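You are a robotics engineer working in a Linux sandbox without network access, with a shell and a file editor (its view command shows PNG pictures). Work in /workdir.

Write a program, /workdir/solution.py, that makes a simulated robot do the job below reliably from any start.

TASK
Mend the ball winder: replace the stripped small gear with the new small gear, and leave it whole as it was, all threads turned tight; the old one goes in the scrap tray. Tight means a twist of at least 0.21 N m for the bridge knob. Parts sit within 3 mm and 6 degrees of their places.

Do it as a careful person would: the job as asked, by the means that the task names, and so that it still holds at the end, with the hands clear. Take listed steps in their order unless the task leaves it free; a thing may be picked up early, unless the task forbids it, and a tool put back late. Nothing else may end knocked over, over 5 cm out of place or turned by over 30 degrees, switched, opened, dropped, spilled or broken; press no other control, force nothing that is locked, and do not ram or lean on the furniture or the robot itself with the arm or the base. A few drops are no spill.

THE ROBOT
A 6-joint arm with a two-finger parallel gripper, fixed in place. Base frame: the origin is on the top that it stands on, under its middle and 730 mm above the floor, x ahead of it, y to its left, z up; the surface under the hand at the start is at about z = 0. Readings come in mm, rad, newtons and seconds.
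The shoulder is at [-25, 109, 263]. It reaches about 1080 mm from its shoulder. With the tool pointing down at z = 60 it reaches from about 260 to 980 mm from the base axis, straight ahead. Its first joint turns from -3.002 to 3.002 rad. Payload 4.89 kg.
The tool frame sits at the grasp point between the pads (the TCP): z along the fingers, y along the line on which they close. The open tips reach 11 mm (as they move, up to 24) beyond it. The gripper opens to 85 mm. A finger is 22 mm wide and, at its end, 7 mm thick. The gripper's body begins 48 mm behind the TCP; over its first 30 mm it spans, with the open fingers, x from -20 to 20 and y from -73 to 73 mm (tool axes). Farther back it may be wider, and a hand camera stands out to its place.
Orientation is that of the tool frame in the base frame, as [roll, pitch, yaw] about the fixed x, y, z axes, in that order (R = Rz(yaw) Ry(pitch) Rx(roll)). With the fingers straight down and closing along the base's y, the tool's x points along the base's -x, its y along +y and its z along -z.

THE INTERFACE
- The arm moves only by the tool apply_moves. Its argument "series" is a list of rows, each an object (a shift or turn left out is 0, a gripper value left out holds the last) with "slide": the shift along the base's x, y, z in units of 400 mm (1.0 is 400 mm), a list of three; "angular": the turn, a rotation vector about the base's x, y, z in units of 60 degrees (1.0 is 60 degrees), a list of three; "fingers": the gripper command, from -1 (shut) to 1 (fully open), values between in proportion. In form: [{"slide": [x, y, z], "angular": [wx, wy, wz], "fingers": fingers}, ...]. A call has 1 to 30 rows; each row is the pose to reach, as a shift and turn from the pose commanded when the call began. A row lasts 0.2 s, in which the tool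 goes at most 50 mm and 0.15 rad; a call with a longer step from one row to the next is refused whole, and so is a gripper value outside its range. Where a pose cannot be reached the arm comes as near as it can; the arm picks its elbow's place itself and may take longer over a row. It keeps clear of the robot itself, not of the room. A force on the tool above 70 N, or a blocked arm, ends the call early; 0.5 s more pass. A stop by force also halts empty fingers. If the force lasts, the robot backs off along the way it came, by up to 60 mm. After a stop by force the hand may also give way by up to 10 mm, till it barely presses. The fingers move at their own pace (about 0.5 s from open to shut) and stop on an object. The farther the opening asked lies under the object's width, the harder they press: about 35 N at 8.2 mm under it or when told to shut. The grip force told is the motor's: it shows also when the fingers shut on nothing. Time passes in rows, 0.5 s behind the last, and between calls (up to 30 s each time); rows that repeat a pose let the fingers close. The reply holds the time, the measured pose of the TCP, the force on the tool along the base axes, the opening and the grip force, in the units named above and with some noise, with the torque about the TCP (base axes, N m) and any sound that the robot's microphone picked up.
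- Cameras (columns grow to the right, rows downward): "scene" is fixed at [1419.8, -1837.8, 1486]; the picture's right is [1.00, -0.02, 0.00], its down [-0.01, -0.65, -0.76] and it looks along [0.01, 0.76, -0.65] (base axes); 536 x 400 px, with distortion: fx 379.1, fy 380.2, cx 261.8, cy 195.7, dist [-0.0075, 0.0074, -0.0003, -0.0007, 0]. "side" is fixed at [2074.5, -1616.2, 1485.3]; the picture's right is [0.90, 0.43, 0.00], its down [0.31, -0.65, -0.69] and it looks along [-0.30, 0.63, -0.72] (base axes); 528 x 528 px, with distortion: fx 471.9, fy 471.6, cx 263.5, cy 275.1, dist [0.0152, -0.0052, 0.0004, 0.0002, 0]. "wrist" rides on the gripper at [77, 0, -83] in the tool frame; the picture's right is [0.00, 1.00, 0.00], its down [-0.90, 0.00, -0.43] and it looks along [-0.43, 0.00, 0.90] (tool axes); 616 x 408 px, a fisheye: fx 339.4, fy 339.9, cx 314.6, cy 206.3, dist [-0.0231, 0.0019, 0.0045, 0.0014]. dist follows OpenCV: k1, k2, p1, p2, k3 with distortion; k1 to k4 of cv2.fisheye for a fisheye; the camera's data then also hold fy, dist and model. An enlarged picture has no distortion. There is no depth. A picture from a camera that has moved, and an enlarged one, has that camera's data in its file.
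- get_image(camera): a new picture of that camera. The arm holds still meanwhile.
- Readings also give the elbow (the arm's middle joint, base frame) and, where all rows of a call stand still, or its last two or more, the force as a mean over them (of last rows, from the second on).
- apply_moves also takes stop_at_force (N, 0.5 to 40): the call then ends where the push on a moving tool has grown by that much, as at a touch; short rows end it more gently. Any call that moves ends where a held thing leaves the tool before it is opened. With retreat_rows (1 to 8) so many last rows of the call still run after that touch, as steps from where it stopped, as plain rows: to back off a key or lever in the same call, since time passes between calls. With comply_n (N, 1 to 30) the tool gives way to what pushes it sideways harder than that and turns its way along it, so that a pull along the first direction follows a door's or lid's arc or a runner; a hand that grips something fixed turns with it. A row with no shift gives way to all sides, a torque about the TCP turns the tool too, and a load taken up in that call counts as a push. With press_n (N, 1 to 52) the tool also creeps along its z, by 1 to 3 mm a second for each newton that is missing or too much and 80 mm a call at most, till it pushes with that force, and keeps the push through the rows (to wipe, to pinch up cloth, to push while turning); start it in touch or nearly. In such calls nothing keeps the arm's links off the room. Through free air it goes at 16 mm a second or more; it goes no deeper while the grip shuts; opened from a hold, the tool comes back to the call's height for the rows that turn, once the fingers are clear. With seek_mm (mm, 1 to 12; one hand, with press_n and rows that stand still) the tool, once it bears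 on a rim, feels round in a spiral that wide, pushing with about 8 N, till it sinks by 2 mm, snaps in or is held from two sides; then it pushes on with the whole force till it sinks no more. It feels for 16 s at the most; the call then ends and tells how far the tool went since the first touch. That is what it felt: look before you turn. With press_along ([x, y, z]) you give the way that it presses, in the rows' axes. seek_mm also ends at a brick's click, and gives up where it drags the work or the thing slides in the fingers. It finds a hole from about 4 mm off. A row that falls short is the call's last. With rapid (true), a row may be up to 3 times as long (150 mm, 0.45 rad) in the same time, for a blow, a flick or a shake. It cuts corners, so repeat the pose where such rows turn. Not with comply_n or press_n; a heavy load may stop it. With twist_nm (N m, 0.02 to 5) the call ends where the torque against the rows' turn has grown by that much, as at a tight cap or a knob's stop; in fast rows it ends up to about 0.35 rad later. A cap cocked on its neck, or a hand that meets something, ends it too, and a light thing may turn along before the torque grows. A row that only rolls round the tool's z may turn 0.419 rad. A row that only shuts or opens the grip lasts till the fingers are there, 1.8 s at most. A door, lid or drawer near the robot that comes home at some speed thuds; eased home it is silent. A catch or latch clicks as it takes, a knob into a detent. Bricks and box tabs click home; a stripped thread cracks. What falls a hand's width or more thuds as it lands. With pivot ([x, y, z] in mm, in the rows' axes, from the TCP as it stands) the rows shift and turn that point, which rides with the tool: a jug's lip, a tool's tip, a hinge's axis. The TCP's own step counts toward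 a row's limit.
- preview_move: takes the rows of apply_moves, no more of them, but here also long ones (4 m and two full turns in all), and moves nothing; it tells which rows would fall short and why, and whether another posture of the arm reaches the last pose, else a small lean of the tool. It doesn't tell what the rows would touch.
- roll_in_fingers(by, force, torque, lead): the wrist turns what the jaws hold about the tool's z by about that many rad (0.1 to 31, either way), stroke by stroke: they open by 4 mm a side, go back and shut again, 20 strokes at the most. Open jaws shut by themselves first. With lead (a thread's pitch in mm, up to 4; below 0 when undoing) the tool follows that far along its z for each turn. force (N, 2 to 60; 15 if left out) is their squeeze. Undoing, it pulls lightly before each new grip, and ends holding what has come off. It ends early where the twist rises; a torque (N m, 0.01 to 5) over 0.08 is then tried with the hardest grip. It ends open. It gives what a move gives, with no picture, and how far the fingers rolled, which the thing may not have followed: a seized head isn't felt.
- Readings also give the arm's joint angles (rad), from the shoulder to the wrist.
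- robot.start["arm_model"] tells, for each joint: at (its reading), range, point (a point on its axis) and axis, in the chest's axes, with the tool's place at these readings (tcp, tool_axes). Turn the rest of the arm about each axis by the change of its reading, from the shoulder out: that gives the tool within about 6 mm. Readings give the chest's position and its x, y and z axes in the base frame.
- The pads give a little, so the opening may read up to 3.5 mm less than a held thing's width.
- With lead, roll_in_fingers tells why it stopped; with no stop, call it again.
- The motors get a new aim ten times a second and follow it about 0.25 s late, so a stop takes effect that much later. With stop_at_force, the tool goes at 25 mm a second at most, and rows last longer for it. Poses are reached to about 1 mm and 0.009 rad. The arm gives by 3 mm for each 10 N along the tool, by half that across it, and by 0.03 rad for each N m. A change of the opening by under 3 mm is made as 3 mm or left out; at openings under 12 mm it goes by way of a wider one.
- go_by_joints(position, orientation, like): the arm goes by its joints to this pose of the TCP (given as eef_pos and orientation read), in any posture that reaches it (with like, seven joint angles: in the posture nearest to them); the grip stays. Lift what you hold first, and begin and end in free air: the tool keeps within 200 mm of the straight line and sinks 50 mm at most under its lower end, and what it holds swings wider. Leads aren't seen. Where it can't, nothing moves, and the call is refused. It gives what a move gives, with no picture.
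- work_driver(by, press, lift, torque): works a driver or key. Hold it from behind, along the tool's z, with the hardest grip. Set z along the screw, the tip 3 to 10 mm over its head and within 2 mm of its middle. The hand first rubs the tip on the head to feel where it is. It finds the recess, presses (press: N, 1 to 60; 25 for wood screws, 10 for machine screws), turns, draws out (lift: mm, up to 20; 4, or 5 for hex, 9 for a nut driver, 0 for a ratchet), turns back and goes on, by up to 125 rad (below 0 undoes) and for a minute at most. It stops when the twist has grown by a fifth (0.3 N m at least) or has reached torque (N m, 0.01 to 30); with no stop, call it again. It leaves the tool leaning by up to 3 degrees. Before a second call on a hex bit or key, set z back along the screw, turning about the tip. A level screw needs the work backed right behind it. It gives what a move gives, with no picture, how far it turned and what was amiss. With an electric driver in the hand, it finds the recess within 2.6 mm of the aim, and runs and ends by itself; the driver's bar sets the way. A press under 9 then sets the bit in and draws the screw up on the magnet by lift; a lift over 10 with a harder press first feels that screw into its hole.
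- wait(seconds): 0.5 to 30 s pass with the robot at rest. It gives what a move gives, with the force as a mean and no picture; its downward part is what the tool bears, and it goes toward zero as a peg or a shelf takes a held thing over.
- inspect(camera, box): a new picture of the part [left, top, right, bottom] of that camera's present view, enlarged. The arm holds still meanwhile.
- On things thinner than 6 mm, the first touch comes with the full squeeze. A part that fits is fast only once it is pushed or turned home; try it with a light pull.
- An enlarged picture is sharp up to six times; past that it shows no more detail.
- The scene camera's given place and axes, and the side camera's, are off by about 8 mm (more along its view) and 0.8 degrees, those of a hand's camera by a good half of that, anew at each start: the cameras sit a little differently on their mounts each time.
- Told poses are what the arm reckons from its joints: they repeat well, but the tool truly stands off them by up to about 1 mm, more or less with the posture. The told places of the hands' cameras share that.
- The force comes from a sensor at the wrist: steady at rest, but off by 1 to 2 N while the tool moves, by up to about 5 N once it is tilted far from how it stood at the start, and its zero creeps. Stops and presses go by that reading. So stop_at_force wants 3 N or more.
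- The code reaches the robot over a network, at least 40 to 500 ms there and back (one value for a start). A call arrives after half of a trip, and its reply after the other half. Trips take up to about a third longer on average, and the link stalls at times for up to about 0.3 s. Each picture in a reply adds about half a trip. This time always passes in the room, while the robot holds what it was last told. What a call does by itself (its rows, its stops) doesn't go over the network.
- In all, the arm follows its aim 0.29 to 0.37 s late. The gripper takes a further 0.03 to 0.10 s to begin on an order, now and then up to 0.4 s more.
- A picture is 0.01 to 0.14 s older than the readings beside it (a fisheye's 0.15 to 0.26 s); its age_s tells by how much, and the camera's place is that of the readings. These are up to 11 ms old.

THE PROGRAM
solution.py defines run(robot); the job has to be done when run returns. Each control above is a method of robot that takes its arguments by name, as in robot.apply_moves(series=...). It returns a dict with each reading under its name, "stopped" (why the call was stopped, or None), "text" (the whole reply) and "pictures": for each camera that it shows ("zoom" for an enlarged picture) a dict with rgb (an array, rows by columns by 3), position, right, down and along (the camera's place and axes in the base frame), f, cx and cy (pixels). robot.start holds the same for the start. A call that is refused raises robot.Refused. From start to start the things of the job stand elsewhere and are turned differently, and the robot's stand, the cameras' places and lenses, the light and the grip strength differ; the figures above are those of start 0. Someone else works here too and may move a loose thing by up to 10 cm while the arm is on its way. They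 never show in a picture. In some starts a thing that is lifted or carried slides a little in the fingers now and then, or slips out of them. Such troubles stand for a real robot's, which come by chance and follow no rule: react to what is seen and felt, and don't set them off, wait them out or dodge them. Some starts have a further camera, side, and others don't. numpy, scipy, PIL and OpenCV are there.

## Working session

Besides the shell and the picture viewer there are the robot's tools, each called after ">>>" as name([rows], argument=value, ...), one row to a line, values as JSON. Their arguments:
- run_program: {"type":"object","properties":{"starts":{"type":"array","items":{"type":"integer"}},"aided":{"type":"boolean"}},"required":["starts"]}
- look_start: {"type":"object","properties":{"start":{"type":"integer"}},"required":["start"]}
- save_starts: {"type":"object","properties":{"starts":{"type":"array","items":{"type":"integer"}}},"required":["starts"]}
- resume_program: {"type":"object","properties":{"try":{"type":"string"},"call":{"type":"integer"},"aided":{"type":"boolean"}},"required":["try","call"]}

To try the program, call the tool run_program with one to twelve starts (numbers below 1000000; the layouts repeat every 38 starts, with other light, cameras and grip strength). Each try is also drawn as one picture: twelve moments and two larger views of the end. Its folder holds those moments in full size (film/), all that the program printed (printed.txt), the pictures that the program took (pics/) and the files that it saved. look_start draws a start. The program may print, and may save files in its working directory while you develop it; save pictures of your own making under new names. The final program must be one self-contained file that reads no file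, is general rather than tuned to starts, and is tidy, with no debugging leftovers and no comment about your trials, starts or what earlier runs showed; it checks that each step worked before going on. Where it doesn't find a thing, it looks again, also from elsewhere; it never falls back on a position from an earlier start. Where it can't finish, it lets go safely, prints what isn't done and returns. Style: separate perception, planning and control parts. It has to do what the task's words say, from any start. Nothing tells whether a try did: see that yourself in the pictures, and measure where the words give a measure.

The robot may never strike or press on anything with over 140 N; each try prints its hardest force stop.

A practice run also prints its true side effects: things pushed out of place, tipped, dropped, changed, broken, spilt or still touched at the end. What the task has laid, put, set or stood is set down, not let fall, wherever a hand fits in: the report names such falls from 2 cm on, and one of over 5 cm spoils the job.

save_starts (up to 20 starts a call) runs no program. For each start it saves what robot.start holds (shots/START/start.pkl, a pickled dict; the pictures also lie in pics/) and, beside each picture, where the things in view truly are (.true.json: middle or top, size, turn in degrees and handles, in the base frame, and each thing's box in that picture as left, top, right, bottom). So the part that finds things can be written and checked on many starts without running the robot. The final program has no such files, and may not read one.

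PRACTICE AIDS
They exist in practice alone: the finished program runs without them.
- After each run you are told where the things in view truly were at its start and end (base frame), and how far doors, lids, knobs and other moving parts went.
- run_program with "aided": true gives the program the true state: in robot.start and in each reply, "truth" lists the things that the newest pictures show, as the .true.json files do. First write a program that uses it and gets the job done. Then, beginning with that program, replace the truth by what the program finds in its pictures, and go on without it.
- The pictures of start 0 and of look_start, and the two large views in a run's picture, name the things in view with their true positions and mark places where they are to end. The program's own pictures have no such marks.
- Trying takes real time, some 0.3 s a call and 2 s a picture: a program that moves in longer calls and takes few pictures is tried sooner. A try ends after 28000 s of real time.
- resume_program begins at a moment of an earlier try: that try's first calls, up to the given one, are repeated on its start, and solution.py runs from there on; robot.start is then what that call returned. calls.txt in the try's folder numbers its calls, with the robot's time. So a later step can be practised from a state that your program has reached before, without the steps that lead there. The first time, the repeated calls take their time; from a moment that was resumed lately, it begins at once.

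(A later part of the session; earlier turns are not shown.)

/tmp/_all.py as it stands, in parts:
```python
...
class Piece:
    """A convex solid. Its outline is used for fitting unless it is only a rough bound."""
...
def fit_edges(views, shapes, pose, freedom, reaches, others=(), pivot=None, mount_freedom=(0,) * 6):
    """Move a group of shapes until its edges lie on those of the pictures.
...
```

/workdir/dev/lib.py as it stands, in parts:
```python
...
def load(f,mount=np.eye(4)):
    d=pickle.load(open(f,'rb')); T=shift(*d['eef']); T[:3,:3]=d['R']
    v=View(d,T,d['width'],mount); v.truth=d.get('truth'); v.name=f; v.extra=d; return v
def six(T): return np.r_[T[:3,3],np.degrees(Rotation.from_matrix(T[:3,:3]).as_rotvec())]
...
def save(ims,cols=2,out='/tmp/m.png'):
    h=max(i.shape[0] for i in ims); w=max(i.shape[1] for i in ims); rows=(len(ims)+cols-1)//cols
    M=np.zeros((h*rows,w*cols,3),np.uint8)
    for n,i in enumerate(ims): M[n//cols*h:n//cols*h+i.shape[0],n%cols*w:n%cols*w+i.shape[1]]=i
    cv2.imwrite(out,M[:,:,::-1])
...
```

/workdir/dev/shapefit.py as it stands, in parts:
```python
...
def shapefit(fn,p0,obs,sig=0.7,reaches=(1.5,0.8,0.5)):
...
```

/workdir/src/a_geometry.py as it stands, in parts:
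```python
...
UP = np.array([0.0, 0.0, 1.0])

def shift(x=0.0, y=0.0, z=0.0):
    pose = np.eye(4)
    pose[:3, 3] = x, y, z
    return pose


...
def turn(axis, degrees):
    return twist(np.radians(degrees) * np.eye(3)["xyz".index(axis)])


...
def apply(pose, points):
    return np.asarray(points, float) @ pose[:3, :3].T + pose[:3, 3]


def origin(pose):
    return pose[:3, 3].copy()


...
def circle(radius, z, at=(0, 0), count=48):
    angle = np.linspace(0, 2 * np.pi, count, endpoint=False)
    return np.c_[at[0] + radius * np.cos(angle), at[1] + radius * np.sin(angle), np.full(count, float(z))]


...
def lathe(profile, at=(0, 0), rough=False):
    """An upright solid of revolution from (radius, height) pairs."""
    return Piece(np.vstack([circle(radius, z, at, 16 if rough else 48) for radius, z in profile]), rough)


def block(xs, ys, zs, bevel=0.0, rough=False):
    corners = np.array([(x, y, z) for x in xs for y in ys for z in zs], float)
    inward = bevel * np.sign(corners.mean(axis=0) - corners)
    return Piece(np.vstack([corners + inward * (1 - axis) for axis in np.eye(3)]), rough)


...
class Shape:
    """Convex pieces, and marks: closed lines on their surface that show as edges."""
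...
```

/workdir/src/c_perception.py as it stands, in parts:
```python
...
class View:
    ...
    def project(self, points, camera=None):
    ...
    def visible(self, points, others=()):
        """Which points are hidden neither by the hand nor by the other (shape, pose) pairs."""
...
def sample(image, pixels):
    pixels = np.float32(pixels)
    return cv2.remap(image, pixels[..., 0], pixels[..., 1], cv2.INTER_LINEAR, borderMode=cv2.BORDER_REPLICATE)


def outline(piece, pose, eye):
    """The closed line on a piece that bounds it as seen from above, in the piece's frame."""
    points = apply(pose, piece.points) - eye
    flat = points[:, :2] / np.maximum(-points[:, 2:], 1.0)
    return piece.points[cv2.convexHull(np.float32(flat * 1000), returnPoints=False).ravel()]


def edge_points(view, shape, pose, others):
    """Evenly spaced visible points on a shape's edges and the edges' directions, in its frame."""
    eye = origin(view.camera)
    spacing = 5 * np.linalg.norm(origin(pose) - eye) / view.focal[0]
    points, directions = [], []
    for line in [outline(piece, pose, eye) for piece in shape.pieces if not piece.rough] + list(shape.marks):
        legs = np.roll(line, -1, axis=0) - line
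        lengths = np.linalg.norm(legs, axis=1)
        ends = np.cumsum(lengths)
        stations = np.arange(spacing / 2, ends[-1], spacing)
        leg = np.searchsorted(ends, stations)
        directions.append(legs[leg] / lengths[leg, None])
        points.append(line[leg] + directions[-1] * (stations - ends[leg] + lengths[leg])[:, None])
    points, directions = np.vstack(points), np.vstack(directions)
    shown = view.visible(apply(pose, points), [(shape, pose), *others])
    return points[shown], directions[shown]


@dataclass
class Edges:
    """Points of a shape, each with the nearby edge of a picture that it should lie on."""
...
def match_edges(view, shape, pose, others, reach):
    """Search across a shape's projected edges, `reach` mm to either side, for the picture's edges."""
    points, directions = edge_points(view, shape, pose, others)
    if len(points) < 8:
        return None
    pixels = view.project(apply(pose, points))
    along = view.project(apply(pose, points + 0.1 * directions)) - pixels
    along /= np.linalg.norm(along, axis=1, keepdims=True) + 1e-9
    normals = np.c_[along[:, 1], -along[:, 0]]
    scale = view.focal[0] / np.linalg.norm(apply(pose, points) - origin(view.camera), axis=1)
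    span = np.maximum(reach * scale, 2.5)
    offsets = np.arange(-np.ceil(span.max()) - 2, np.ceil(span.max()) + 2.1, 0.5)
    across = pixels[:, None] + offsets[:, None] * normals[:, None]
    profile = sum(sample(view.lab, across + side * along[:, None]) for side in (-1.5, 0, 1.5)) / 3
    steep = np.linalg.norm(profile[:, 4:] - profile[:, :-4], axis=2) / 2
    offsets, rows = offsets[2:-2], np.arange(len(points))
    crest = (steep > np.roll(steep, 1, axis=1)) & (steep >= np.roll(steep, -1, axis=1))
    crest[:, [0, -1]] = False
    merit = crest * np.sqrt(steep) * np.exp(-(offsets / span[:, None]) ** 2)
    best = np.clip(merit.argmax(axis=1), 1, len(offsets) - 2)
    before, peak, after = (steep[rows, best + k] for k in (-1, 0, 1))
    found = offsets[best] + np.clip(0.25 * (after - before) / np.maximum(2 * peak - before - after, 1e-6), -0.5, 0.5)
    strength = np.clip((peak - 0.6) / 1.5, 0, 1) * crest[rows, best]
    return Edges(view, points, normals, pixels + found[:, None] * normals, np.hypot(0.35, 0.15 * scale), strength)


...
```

View /tmp/m.png

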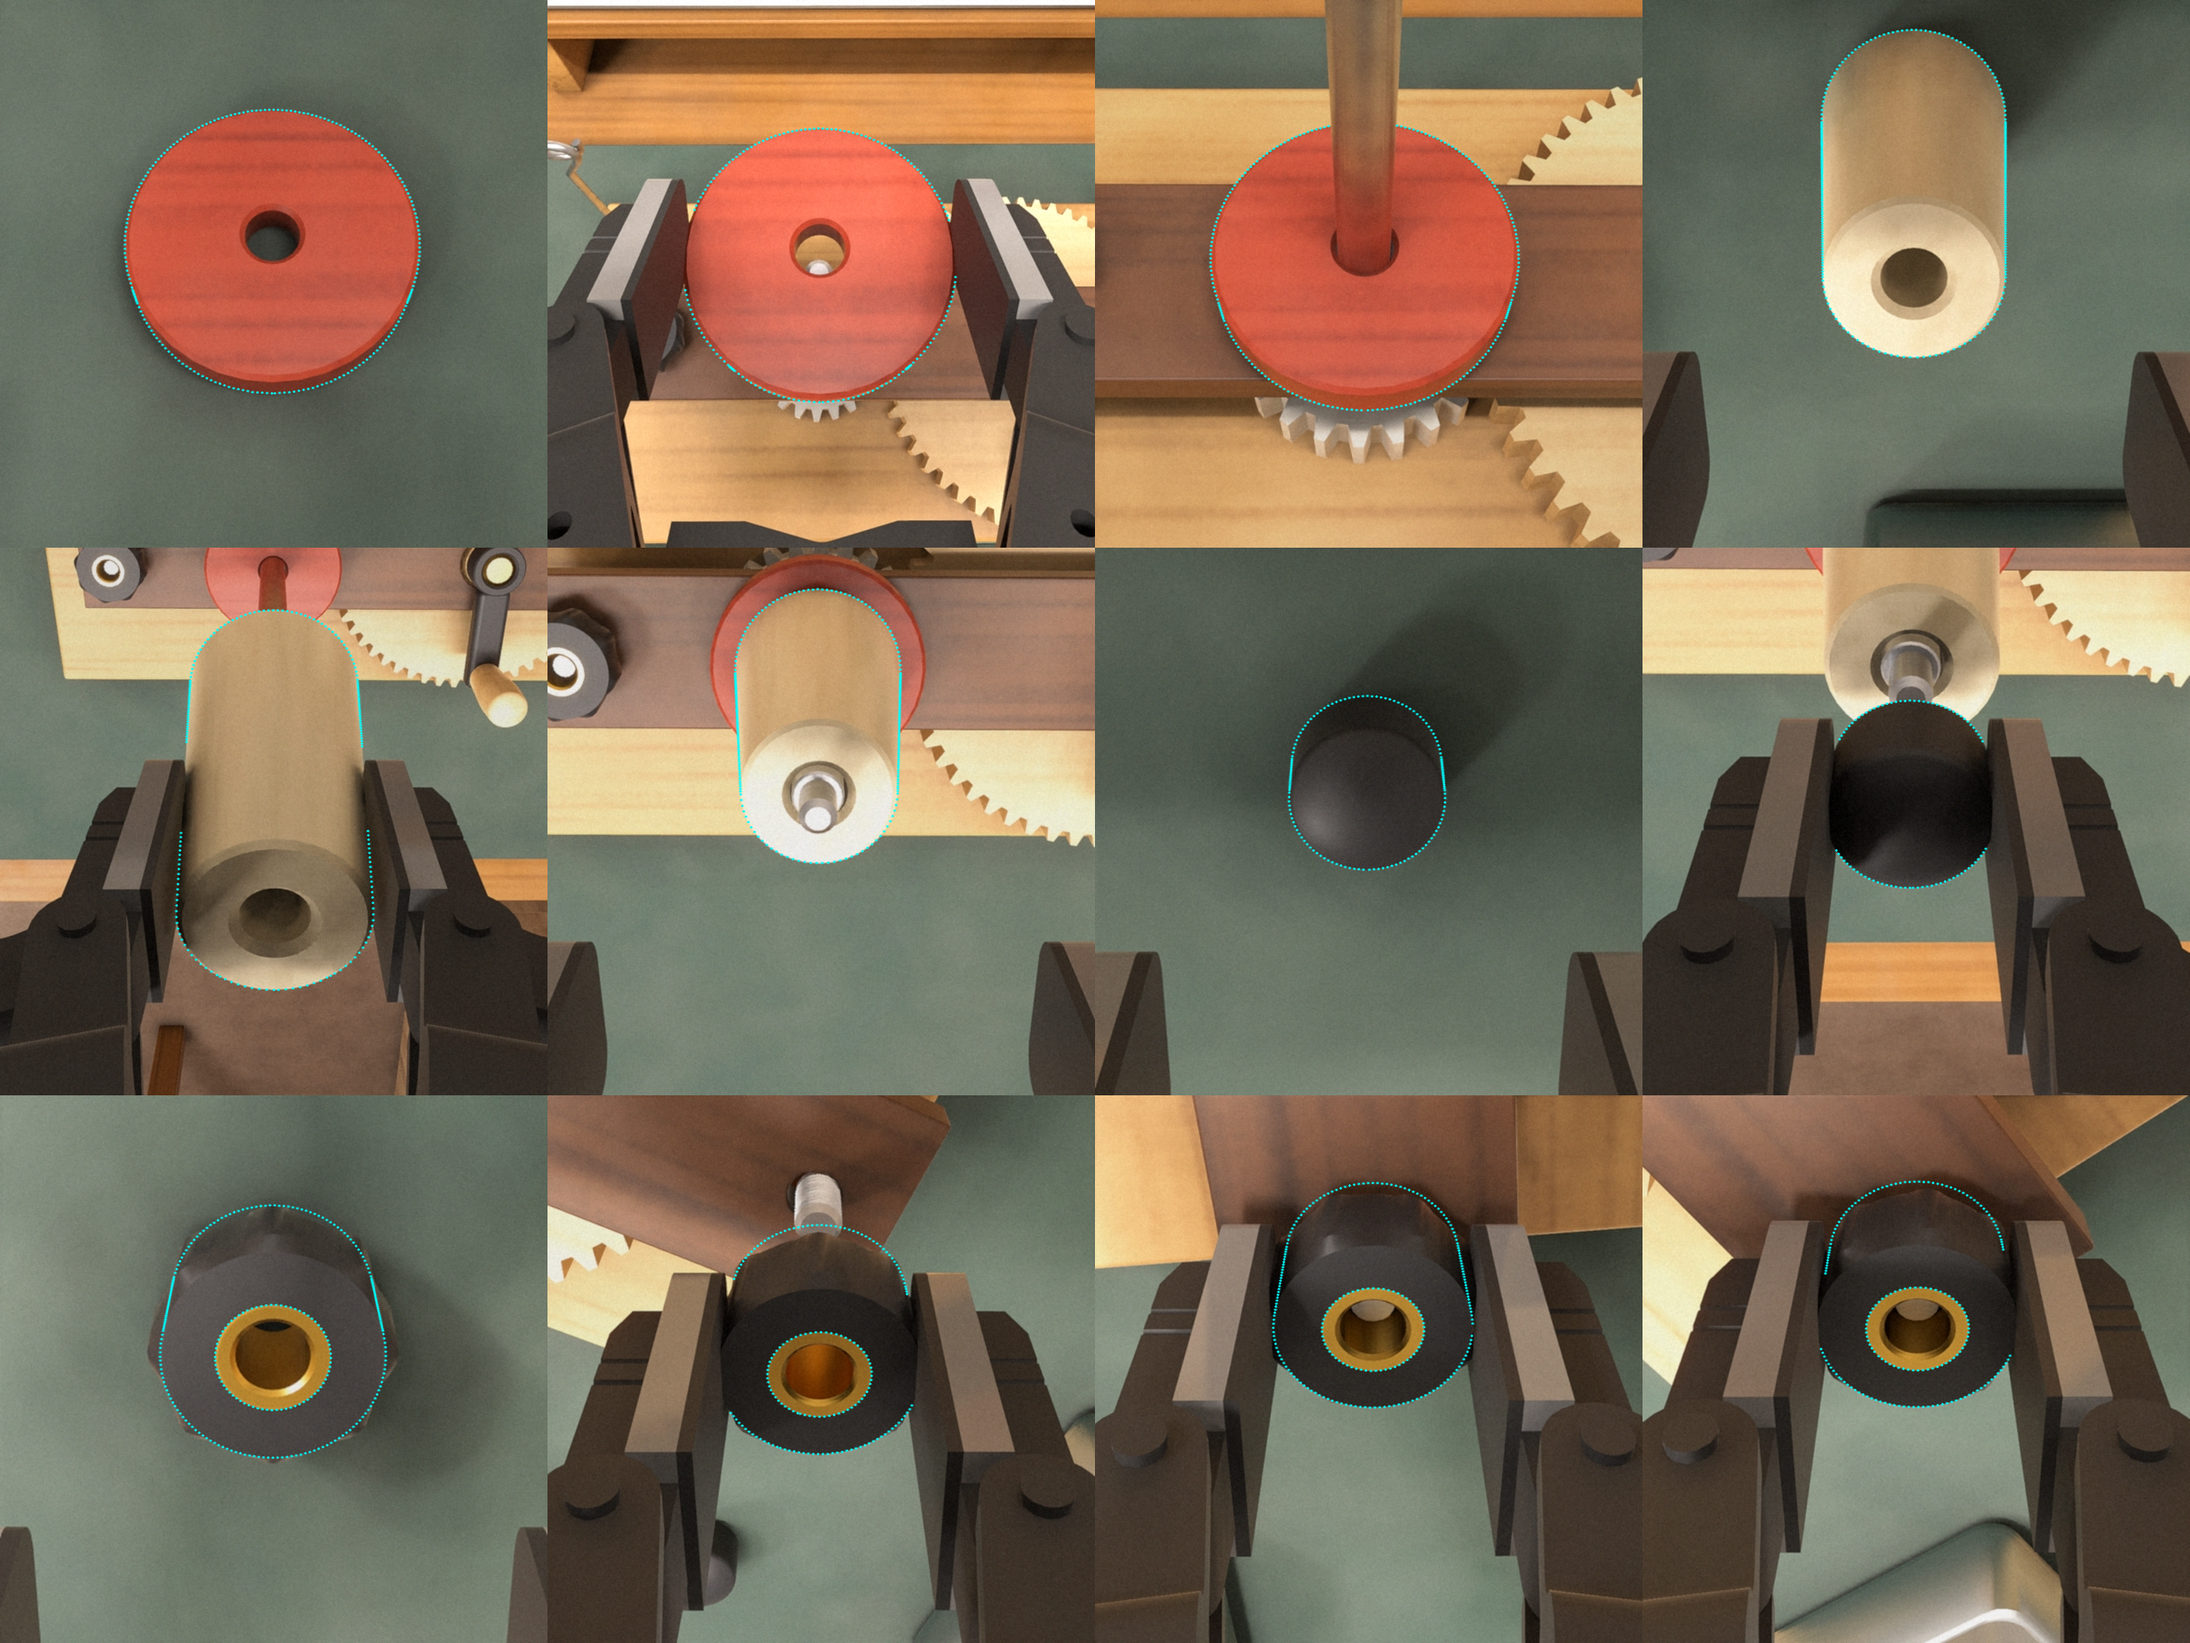

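```bash
cd /workdir && python3 - <<'EOF'
s=open('src/c_perception.py').read()
i=s.index('def edge_points'); j=s.index('@dataclass\nclass Edges')
s=s[:i]+'''def edge_points(view, shape, pose, others):
    """Visible points, evenly spaced in the picture, on a shape's edges, and the edges' directions."""
    eye = origin(view.camera)
    points, directions = [], []
    for line in [outline(piece, pose, eye) for piece in shape.pieces if not piece.rough] + list(shape.marks):
        legs = np.roll(line, -1, axis=0) - line
        rays = unit(apply(pose, line) - eye)
        lengths = view.focal[0] * np.linalg.norm(np.roll(rays, -1, axis=0) - rays, axis=1)
        ends = np.cumsum(lengths)
        stations = np.arange(1.0, ends[-1], 3.0 if view.fisheye else 6.0)
        leg = np.searchsorted(ends, stations)
        points.append(line[leg] + legs[leg] * (1 - (ends[leg] - stations) / lengths[leg])[:, None])
        directions.append(unit(legs[leg]))
    points, directions = np.vstack(points), np.vstack(directions)
    placed = apply(pose, points)
    shown = view.visible(placed + 2.0 * unit(eye - placed), [(shape, pose), *others])
    return points[shown], directions[shown]


'''+s[j:]
s=s.replace('''    along = view.project(apply(pose, points + 0.1 * directions)) - pixels
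    along /= np.linalg.norm(along, axis=1, keepdims=True) + 1e-9
''','''    along = unit(view.project(apply(pose, points + 0.1 * directions)) - pixels)
''')
open('src/c_perception.py','w').write(s)
s=open('src/a_geometry.py').read()
s=s.replace('''def shift(x=0.0''','''def unit(vectors):
    return vectors / (np.linalg.norm(vectors, axis=-1, keepdims=True) + 1e-12)


def shift(x=0.0''')
open('src/a_geometry.py','w').write(s)
EOF
cat > dev/t4.py <<'EOF'
exec(open('/workdir/dev/shapefit.py').read())
M=pickle.load(open('/workdir/dev/mount8.pkl','rb'))
L=lambda s: load(glob.glob(f'/workdir/runs/{s[:3]}_start8/v_{s[4:]}*')[0],M)
XY=(3,3,0.1,0,0,0); XYR=(3,3,0.1,0,0,5); H=(2,2,0.3,1,1,0); HR=(2,2,0.3,1,1,5)
def under(v,dz): return shift(*origin(v.tool)-dz*UP)
for s,c in (('016_002',(424,334,21)),('016_005',(265,430,46)),('013_013',(265,430,46))):
    v=L(s); a=np.linspace(0,2*np.pi,720,endpoint=False)
    I=sample(v.lab,v.project(circle(24.5,c[2],c[:2],720))[None])[0,:,0]; F=np.fft.rfft(I); n=15+np.abs(F[15:30]).argmax(); print(s,n,np.degrees(-np.angle(F[n]))/n, np.abs(F[18:26]).round())
ims=[]
def cog(R,r,a,b,z):
    return np.array([(rr*np.cos(t),rr*np.sin(t),z) for k in range(22) for rr,dt in ((r,-b),(R,-a),(R,a),(r,b)) for t in [np.radians(k*360/22+dt)]])
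f=lambda R,r,a,b,h,d,c,z:Shape((lathe([(21.5,0),(21.5,12)],rough=True),lathe([(11,12),(11,36-c),(11-c,36)])),(circle(h,36-d),cog(R,r,a,b,z)))
v=L('016_004'); ims+=shapefit(f,dict(R=26.5,r=22,a=2.5,b=5,h=5.5,d=1,c=1,z=12),[(L('016_002'),shift(424,334,9)@turn('z',14),XYR),(v,shift(290,429.5,194)@turn('z',14),HR),(L('016_005'),shift(265,430,34)@turn('z',14),XYR,[(BASE,shift(265,430,9)@turn('z',90))]),(L('013_013'),shift(265,430,34)@turn('z',90),XYR,[(BASE,shift(265,430,9)@turn('z',90))])])
f=lambda b,top,h,d,w,z0,z1,end,y,r,c:Shape((lathe([(11-b,0),(11,b),(11,top-b),(11-b,top)]),block((-w,w),(-end,-8),(z0,z1),bevel=1.5),lathe([(r-1,z1),(r,30),(r,49-c),(r-c,49)],(0,-y))),(circle(h,top-d),))
v=L('018_001'); w=L('018_002'); ims+=shapefit(f,dict(b=1,top=12,h=6.5,d=1,w=7,z0=3,z1=10,end=54,y=47,r=7.5,c=2),[(L('018_000'),shift(391,560,9)@turn('z',90)@turn('x',3),(3,3,.3,2,0,5)),(v,under(v,26)@turn('z',90)@turn('x',2),HR),(w,under(w,26)@turn('z',90)@turn('x',2),HR)])
f=lambda b,w,h,h2,e0,e1:Shape((block((-e0,e1),(-w,w),(0,10),bevel=b),),(circle(h,10,(95,0)),circle(h,10),circle(h2,10,(-68,0)),circle(h2,10,(180,0))))
v=L('016_009'); ims+=shapefit(f,dict(b=.5,w=22,h=12,h2=5,e0=84,e1=196),[(v,under(v,21)@turn('z',90)@shift(-75),HR),(L('016_006'),shift(215,870,9),XYR),(L('016_000'),shift(215,870,9),XYR),(L('016_008'),under(L('016_008'),21)@turn('z',90)@shift(-75),HR)])
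save(ims,4)
EOF
python3 dev/t4.py
```

```text
016_002 22 -2.224138780073686 [  15.   97. 1246. 3744. 4481. 1700.  239.  184.]
016_005 22 -2.131640000776811 [ 285.  720.  503. 1459. 2781.  276. 1090.  647.]
013_013 22 7.877993496981534 [ 266. 1018.  874. 1155. 1762.  301. 1186.  459.]
{'R': 26.42, 'r': 22.18, 'a': 3.91, 'b': 8.49, 'h': 5.17, 'd': 1.06, 'c': 1.03, 'z': 12.06}
    016_start8/v_002_new.pkl [424.69 334.12   9.44   0.     0.    14.13] 0.48
    016_start8/v_004_new.pkl [290.1  429.1  193.85  -0.08   0.15  14.04] 0.5
    016_start8/v_005_new.pkl [265.36 430.08  34.02   0.     0.    14.19] 0.47
    013_start8/v_013_gear.pkl [265.31 429.91  33.44   0.     0.    89.92] 0.47
{'b': 0.94, 'top': 12.66, 'h': 6.88, 'd': 1.32, 'w': 6.87, 'z0': 3.07, 'z1': 11.1, 'end': 53.69, 'y': 47.73, 'r': 7.95, 'c': 2.64}
    018_start8/v_000_crank.pkl [390.19 560.06   9.1    0.65   0.65  90.  ] 0.82
    018_start8/v_001_crank.pkl [389.82 559.7  104.2    1.76   1.83  90.33] 0.81
    018_start8/v_002_crank.pkl [264.09 524.25 104.09   1.83   1.71  90.28] 0.87
{'b': 0.67, 'w': 21.95, 'h': 11.74, 'h2': 4.91, 'e0': 84.29, 'e1': 196.26}
    016_start8/v_009_hub.pkl [263.79 428.25  90.2   -1.17   0.5   89.47] 0.9
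    016_start8/v_006_bridge.pkl [214.86 870.45   8.97   0.     0.    -0.55] 0.66
    016_start8/v_000_tray.pkl [221.37 870.61   9.01   0.     0.    -0.55] 0.62
    016_start8/v_008_bridge.pkl [263.75 428.59  87.9   -0.21  -0.57  89.57] 0.96
```

View /tmp/m.png

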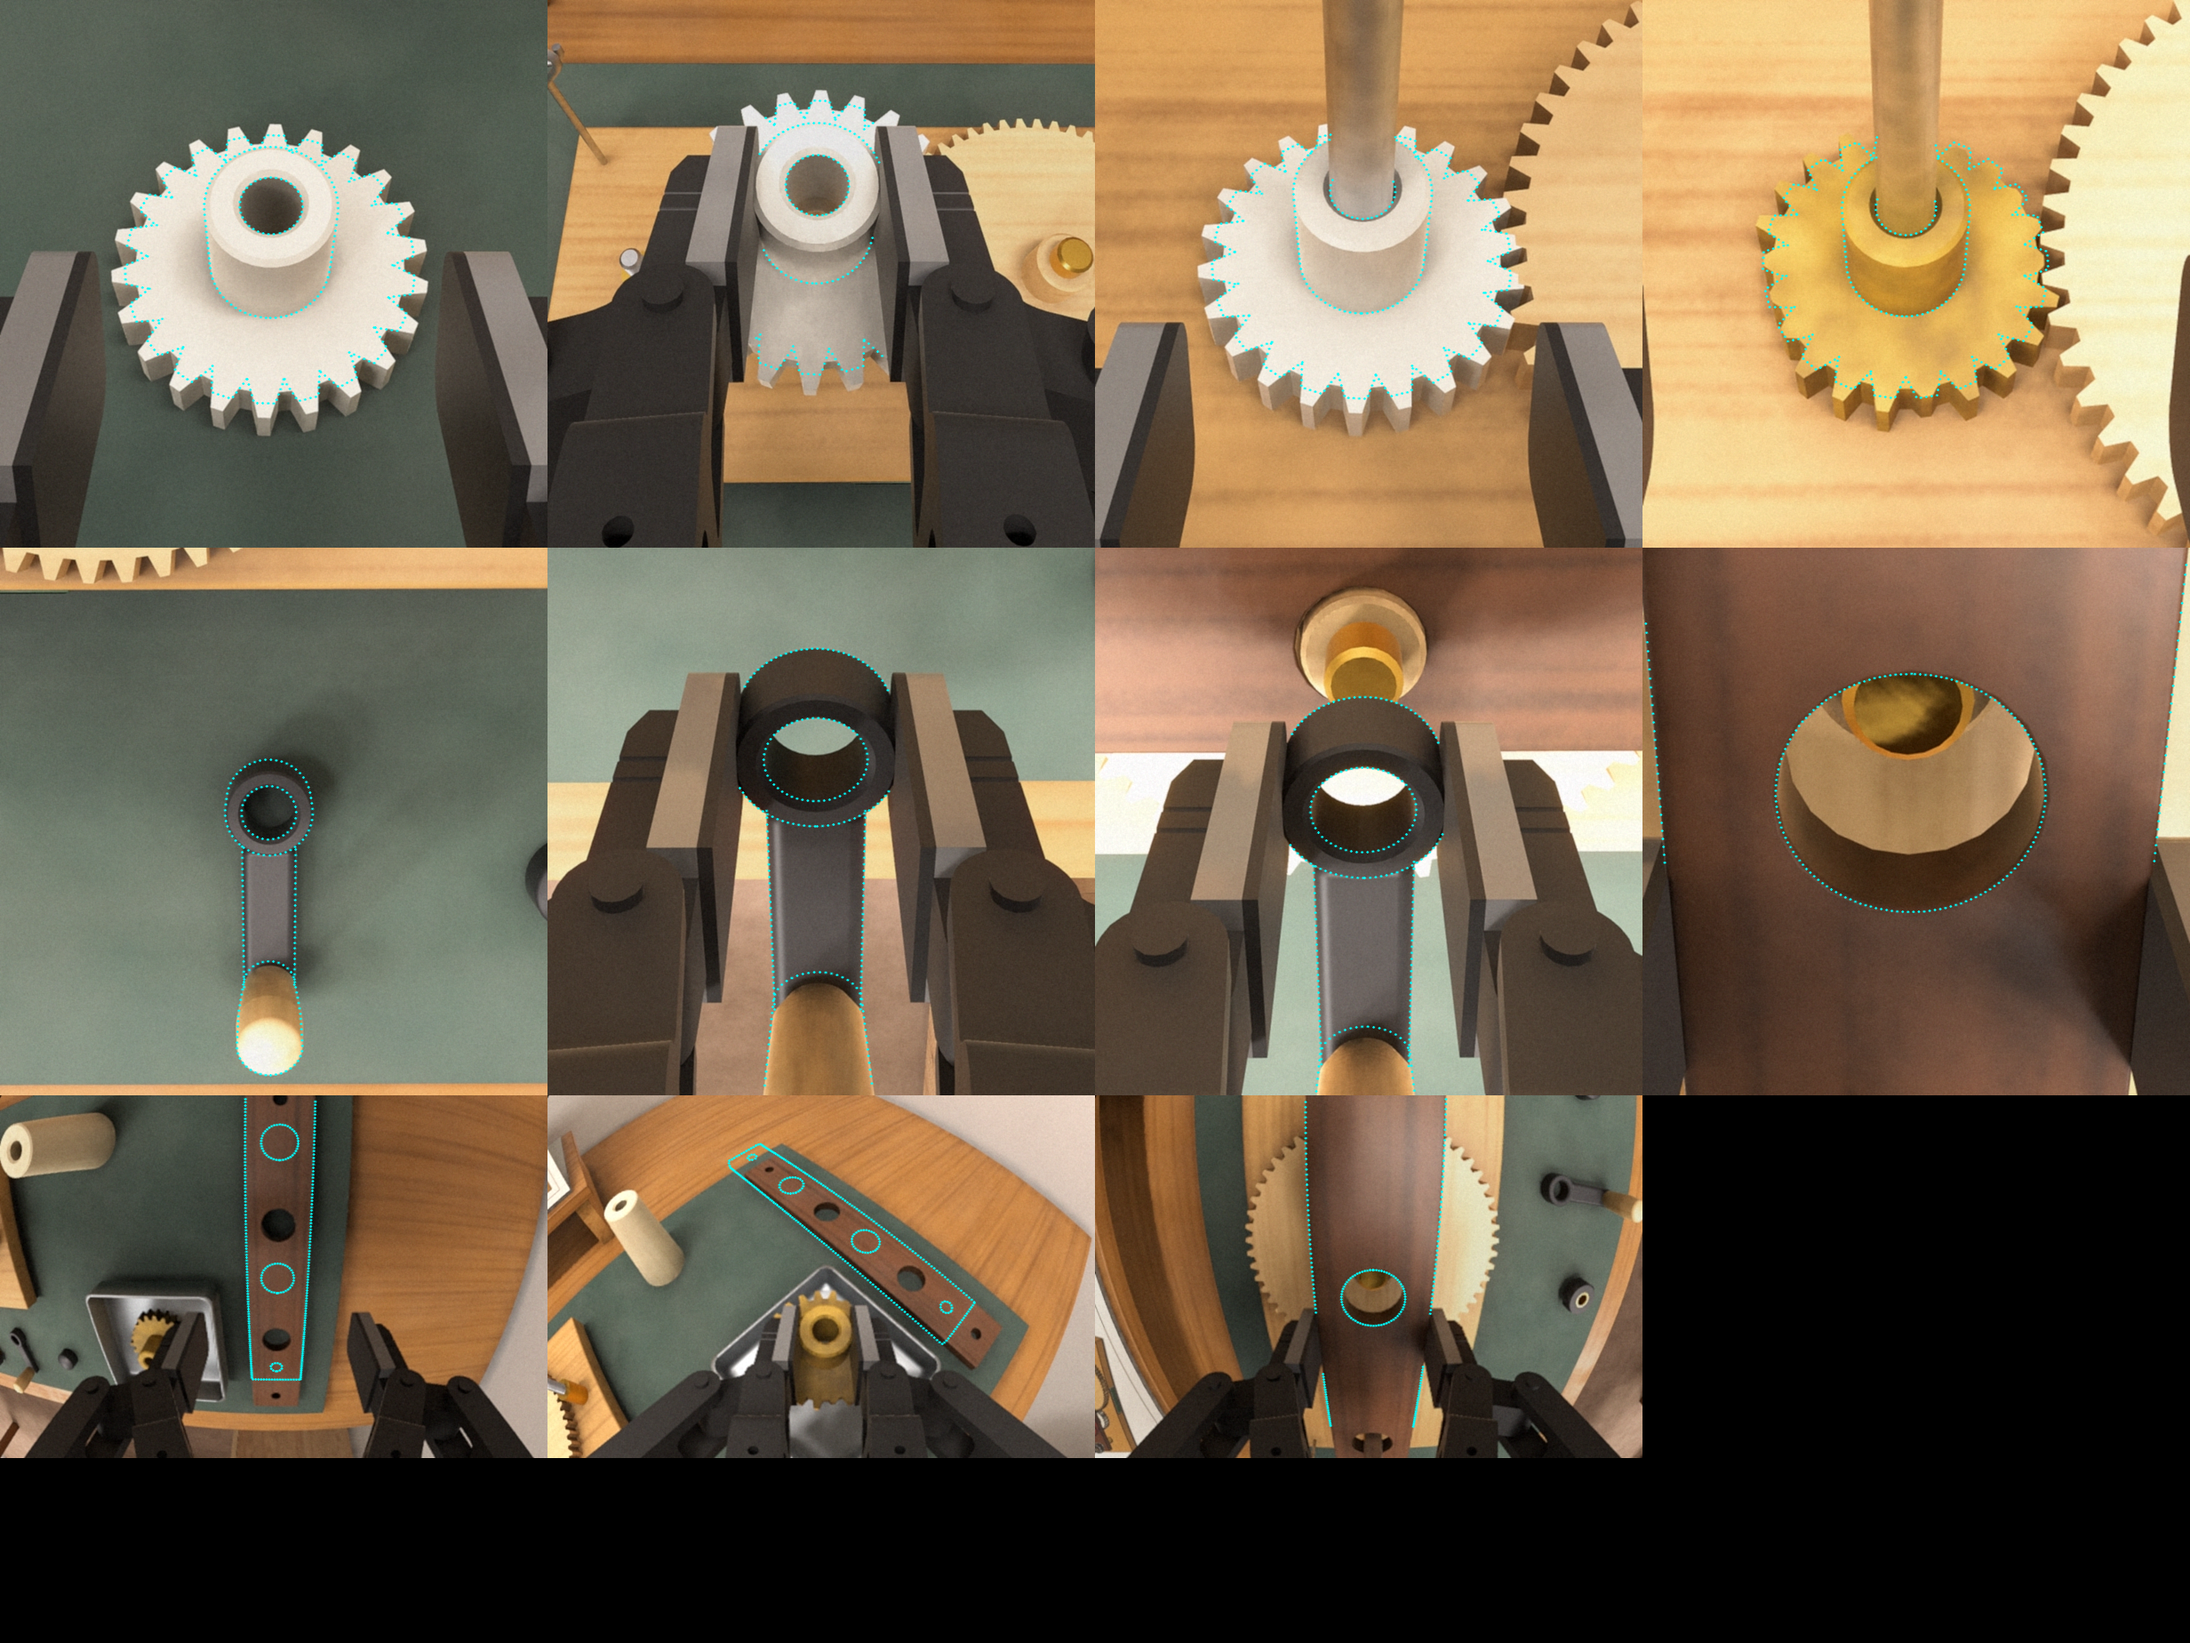

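```bash
cd /workdir && cat > dev/t4.py <<'EOF'
exec(open('/workdir/dev/shapefit.py').read())
M=pickle.load(open('/workdir/dev/mount8.pkl','rb'))
L=lambda s: load(glob.glob(f'/workdir/runs/{s[:3]}_start8/v_{s[4:]}*')[0],M)
XY=(3,3,0.1,0,0,0); XYR=(3,3,0.1,0,0,5); H=(2,2,0.3,1,1,0); HR=(2,2,0.3,1,1,5)
ims=[]
def cog(R,r,a,b,z):
    return np.array([(rr*np.cos(t),rr*np.sin(t),z) for k in range(22) for rr,dt in ((r,-b),(R,-a),(R,a),(r,b)) for t in [np.radians(k*360/22+dt)]])
f=lambda R,r,a,b,z:Shape((lathe([(24,0),(24,12)],rough=True),lathe([(11,12),(11,35),(10,36)])),(circle(5.17,34.95),cog(R,r,a,b,z)))
v=L('016_004'); ims+=shapefit(f,dict(R=30,r=25,a=2,b=5,z=12),[(L('016_002'),shift(424,334,9)@turn('z',14),XYR),(v,shift(290,429.5,194)@turn('z',14),HR),(L('016_005'),shift(265,430,34)@turn('z',14),XYR,[(BASE,shift(265,430,9)@turn('z',90))])])
f=lambda b,w,h,h2,e0,e1:Shape((block((-e0,e1),(-w,w),(0,10),bevel=b),),(circle(h,10,(95,0)),circle(h,10),circle(h2,10,(-68,0)),circle(h2,10,(180,0))))
B=shift(365,870,9)@turn('z',180)
ims+=shapefit(f,dict(b=.6,w=22,h=11.75,h2=5,e0=84,e1=196),[(L('016_006'),B,XYR),(L('016_000'),B,XYR)])
def rr(h,r,z): return np.vstack([circle(r,z,((h-r)*sx,(h-r)*sy),16)[[(k*4+j)%16 for j in range(5)]] for k,(sx,sy) in enumerate(((1,1),(-1,1),(-1,-1),(1,-1)))])
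f=lambda h,r,h0,r0,z:Shape((Piece(np.vstack([rr(h,r,z),rr(h0,r0,0)])),))
obs=[(L('016_006'),shift(370,770,9),XYR),(L('016_001'),shift(370,770,9),XYR)]
vs=[load(f) for f in sorted(glob.glob(f'/workdir/runs/021_start5/v_*cal*.pkl'))]
parts=[(BRIDGE,shift(z=47)),(PLATTER,shift(z=61)),(CONE,shift(z=71))]; BS=Shape((block((-110,200),(-72,72),(5,25),bevel=1.0),)+BASE.pieces[1:])
r=fit_edges(vs,parts+[(BS,np.eye(4))],shift(265,480,9)@turn('z',90),(10,10,3,0,0,3),(10,6,3,1.5,1.5),mount_freedom=(5,5,5,.7,.7,.7)); print(six(r.pose),r.support)
obs+=[(vs[k],shift(370,820,9),XYR) for k in (1,3,4)]
ims+=shapefit(f,dict(h=53,r=6,h0=50,r0=5,z=28),obs,sig=3,reaches=(3,2,1))
f=lambda x0,x1,w,z0,b:Shape((block((-x0,x1),(-w,w),(z0,25),bevel=b),)+BASE.pieces[1:])
ims+=shapefit(f,dict(x0=110,x1=200,w=72,z0=5,b=1),[(v,r.pose,(.3,.3,0.01,0,0,.1),[(s,r.pose@p) for s,p in parts]) for v in vs])[4:]
save(ims,4)
EOF
python3 dev/t4.py
```

```text
{'R': 28.94, 'r': 24.56, 'a': 2.22, 'b': 5.56, 'z': 12.07}
    016_start8/v_002_new.pkl [424.59 334.12   9.21   0.     0.    14.13] 0.89
    016_start8/v_004_new.pkl [290.07 429.12 193.64  -0.06   0.07  14.04] 0.74
    016_start8/v_005_new.pkl [265.37 430.09  34.02   0.     0.    14.18] 0.88
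{'b': 0.74, 'w': 22.07, 'h': 11.49, 'h2': 4.22, 'e0': 84.31, 'e1': 196.48}
    016_start8/v_006_bridge.pkl [365.81 869.01   7.84   0.     0.   179.44] 0.99
    016_start8/v_000_tray.pkl [365.22 869.61   8.32   0.     0.   179.43] 1.0
[264.67 479.4   10.39   0.     0.    90.01] 0.8222654
{'h': 52.79, 'r': 6.59, 'h0': 45.68, 'r0': -0.0, 'z': 30.61}
    016_start8/v_006_bridge.pkl [368.01 771.97   8.79   0.     0.    -1.15] 0.48
    016_start8/v_001_tray.pkl [371.95 770.13   8.05   0.     0.    -0.15] 0.97
    021_start5/v_003_cal1.pkl [368.   817.01   9.02   0.     0.    -0.15] 0.95
    021_start5/v_005_cal3.pkl [367.81 813.6    9.11   0.     0.    -0.11] 0.88
    021_start5/v_006_cal4.pkl [365.22 811.68  11.28   0.     0.    -0.08] 0.71
{'x0': 109.38, 'x1': 199.53, 'w': 71.66, 'z0': 8.52, 'b': -0.0}
    021_start5/v_002_cal0.pkl [264.38 480.1   10.38   0.     0.    90.02] 0.95
    021_start5/v_003_cal1.pkl [264.31 479.75  10.38   0.     0.    89.96] 0.93
    021_start5/v_004_cal2.pkl [264.56 479.48  10.4    0.     0.    90.04] 0.95
    021_start5/v_005_cal3.pkl [264.62 479.36  10.39   0.     0.    89.94] 0.95
    021_start5/v_006_cal4.pkl [264.49 479.3   10.4    0.     0.    90.1 ] 0.97
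    021_start5/v_007_cal5.pkl [265.81 479.21  10.4    0.     0.    90.05] 0.95
```

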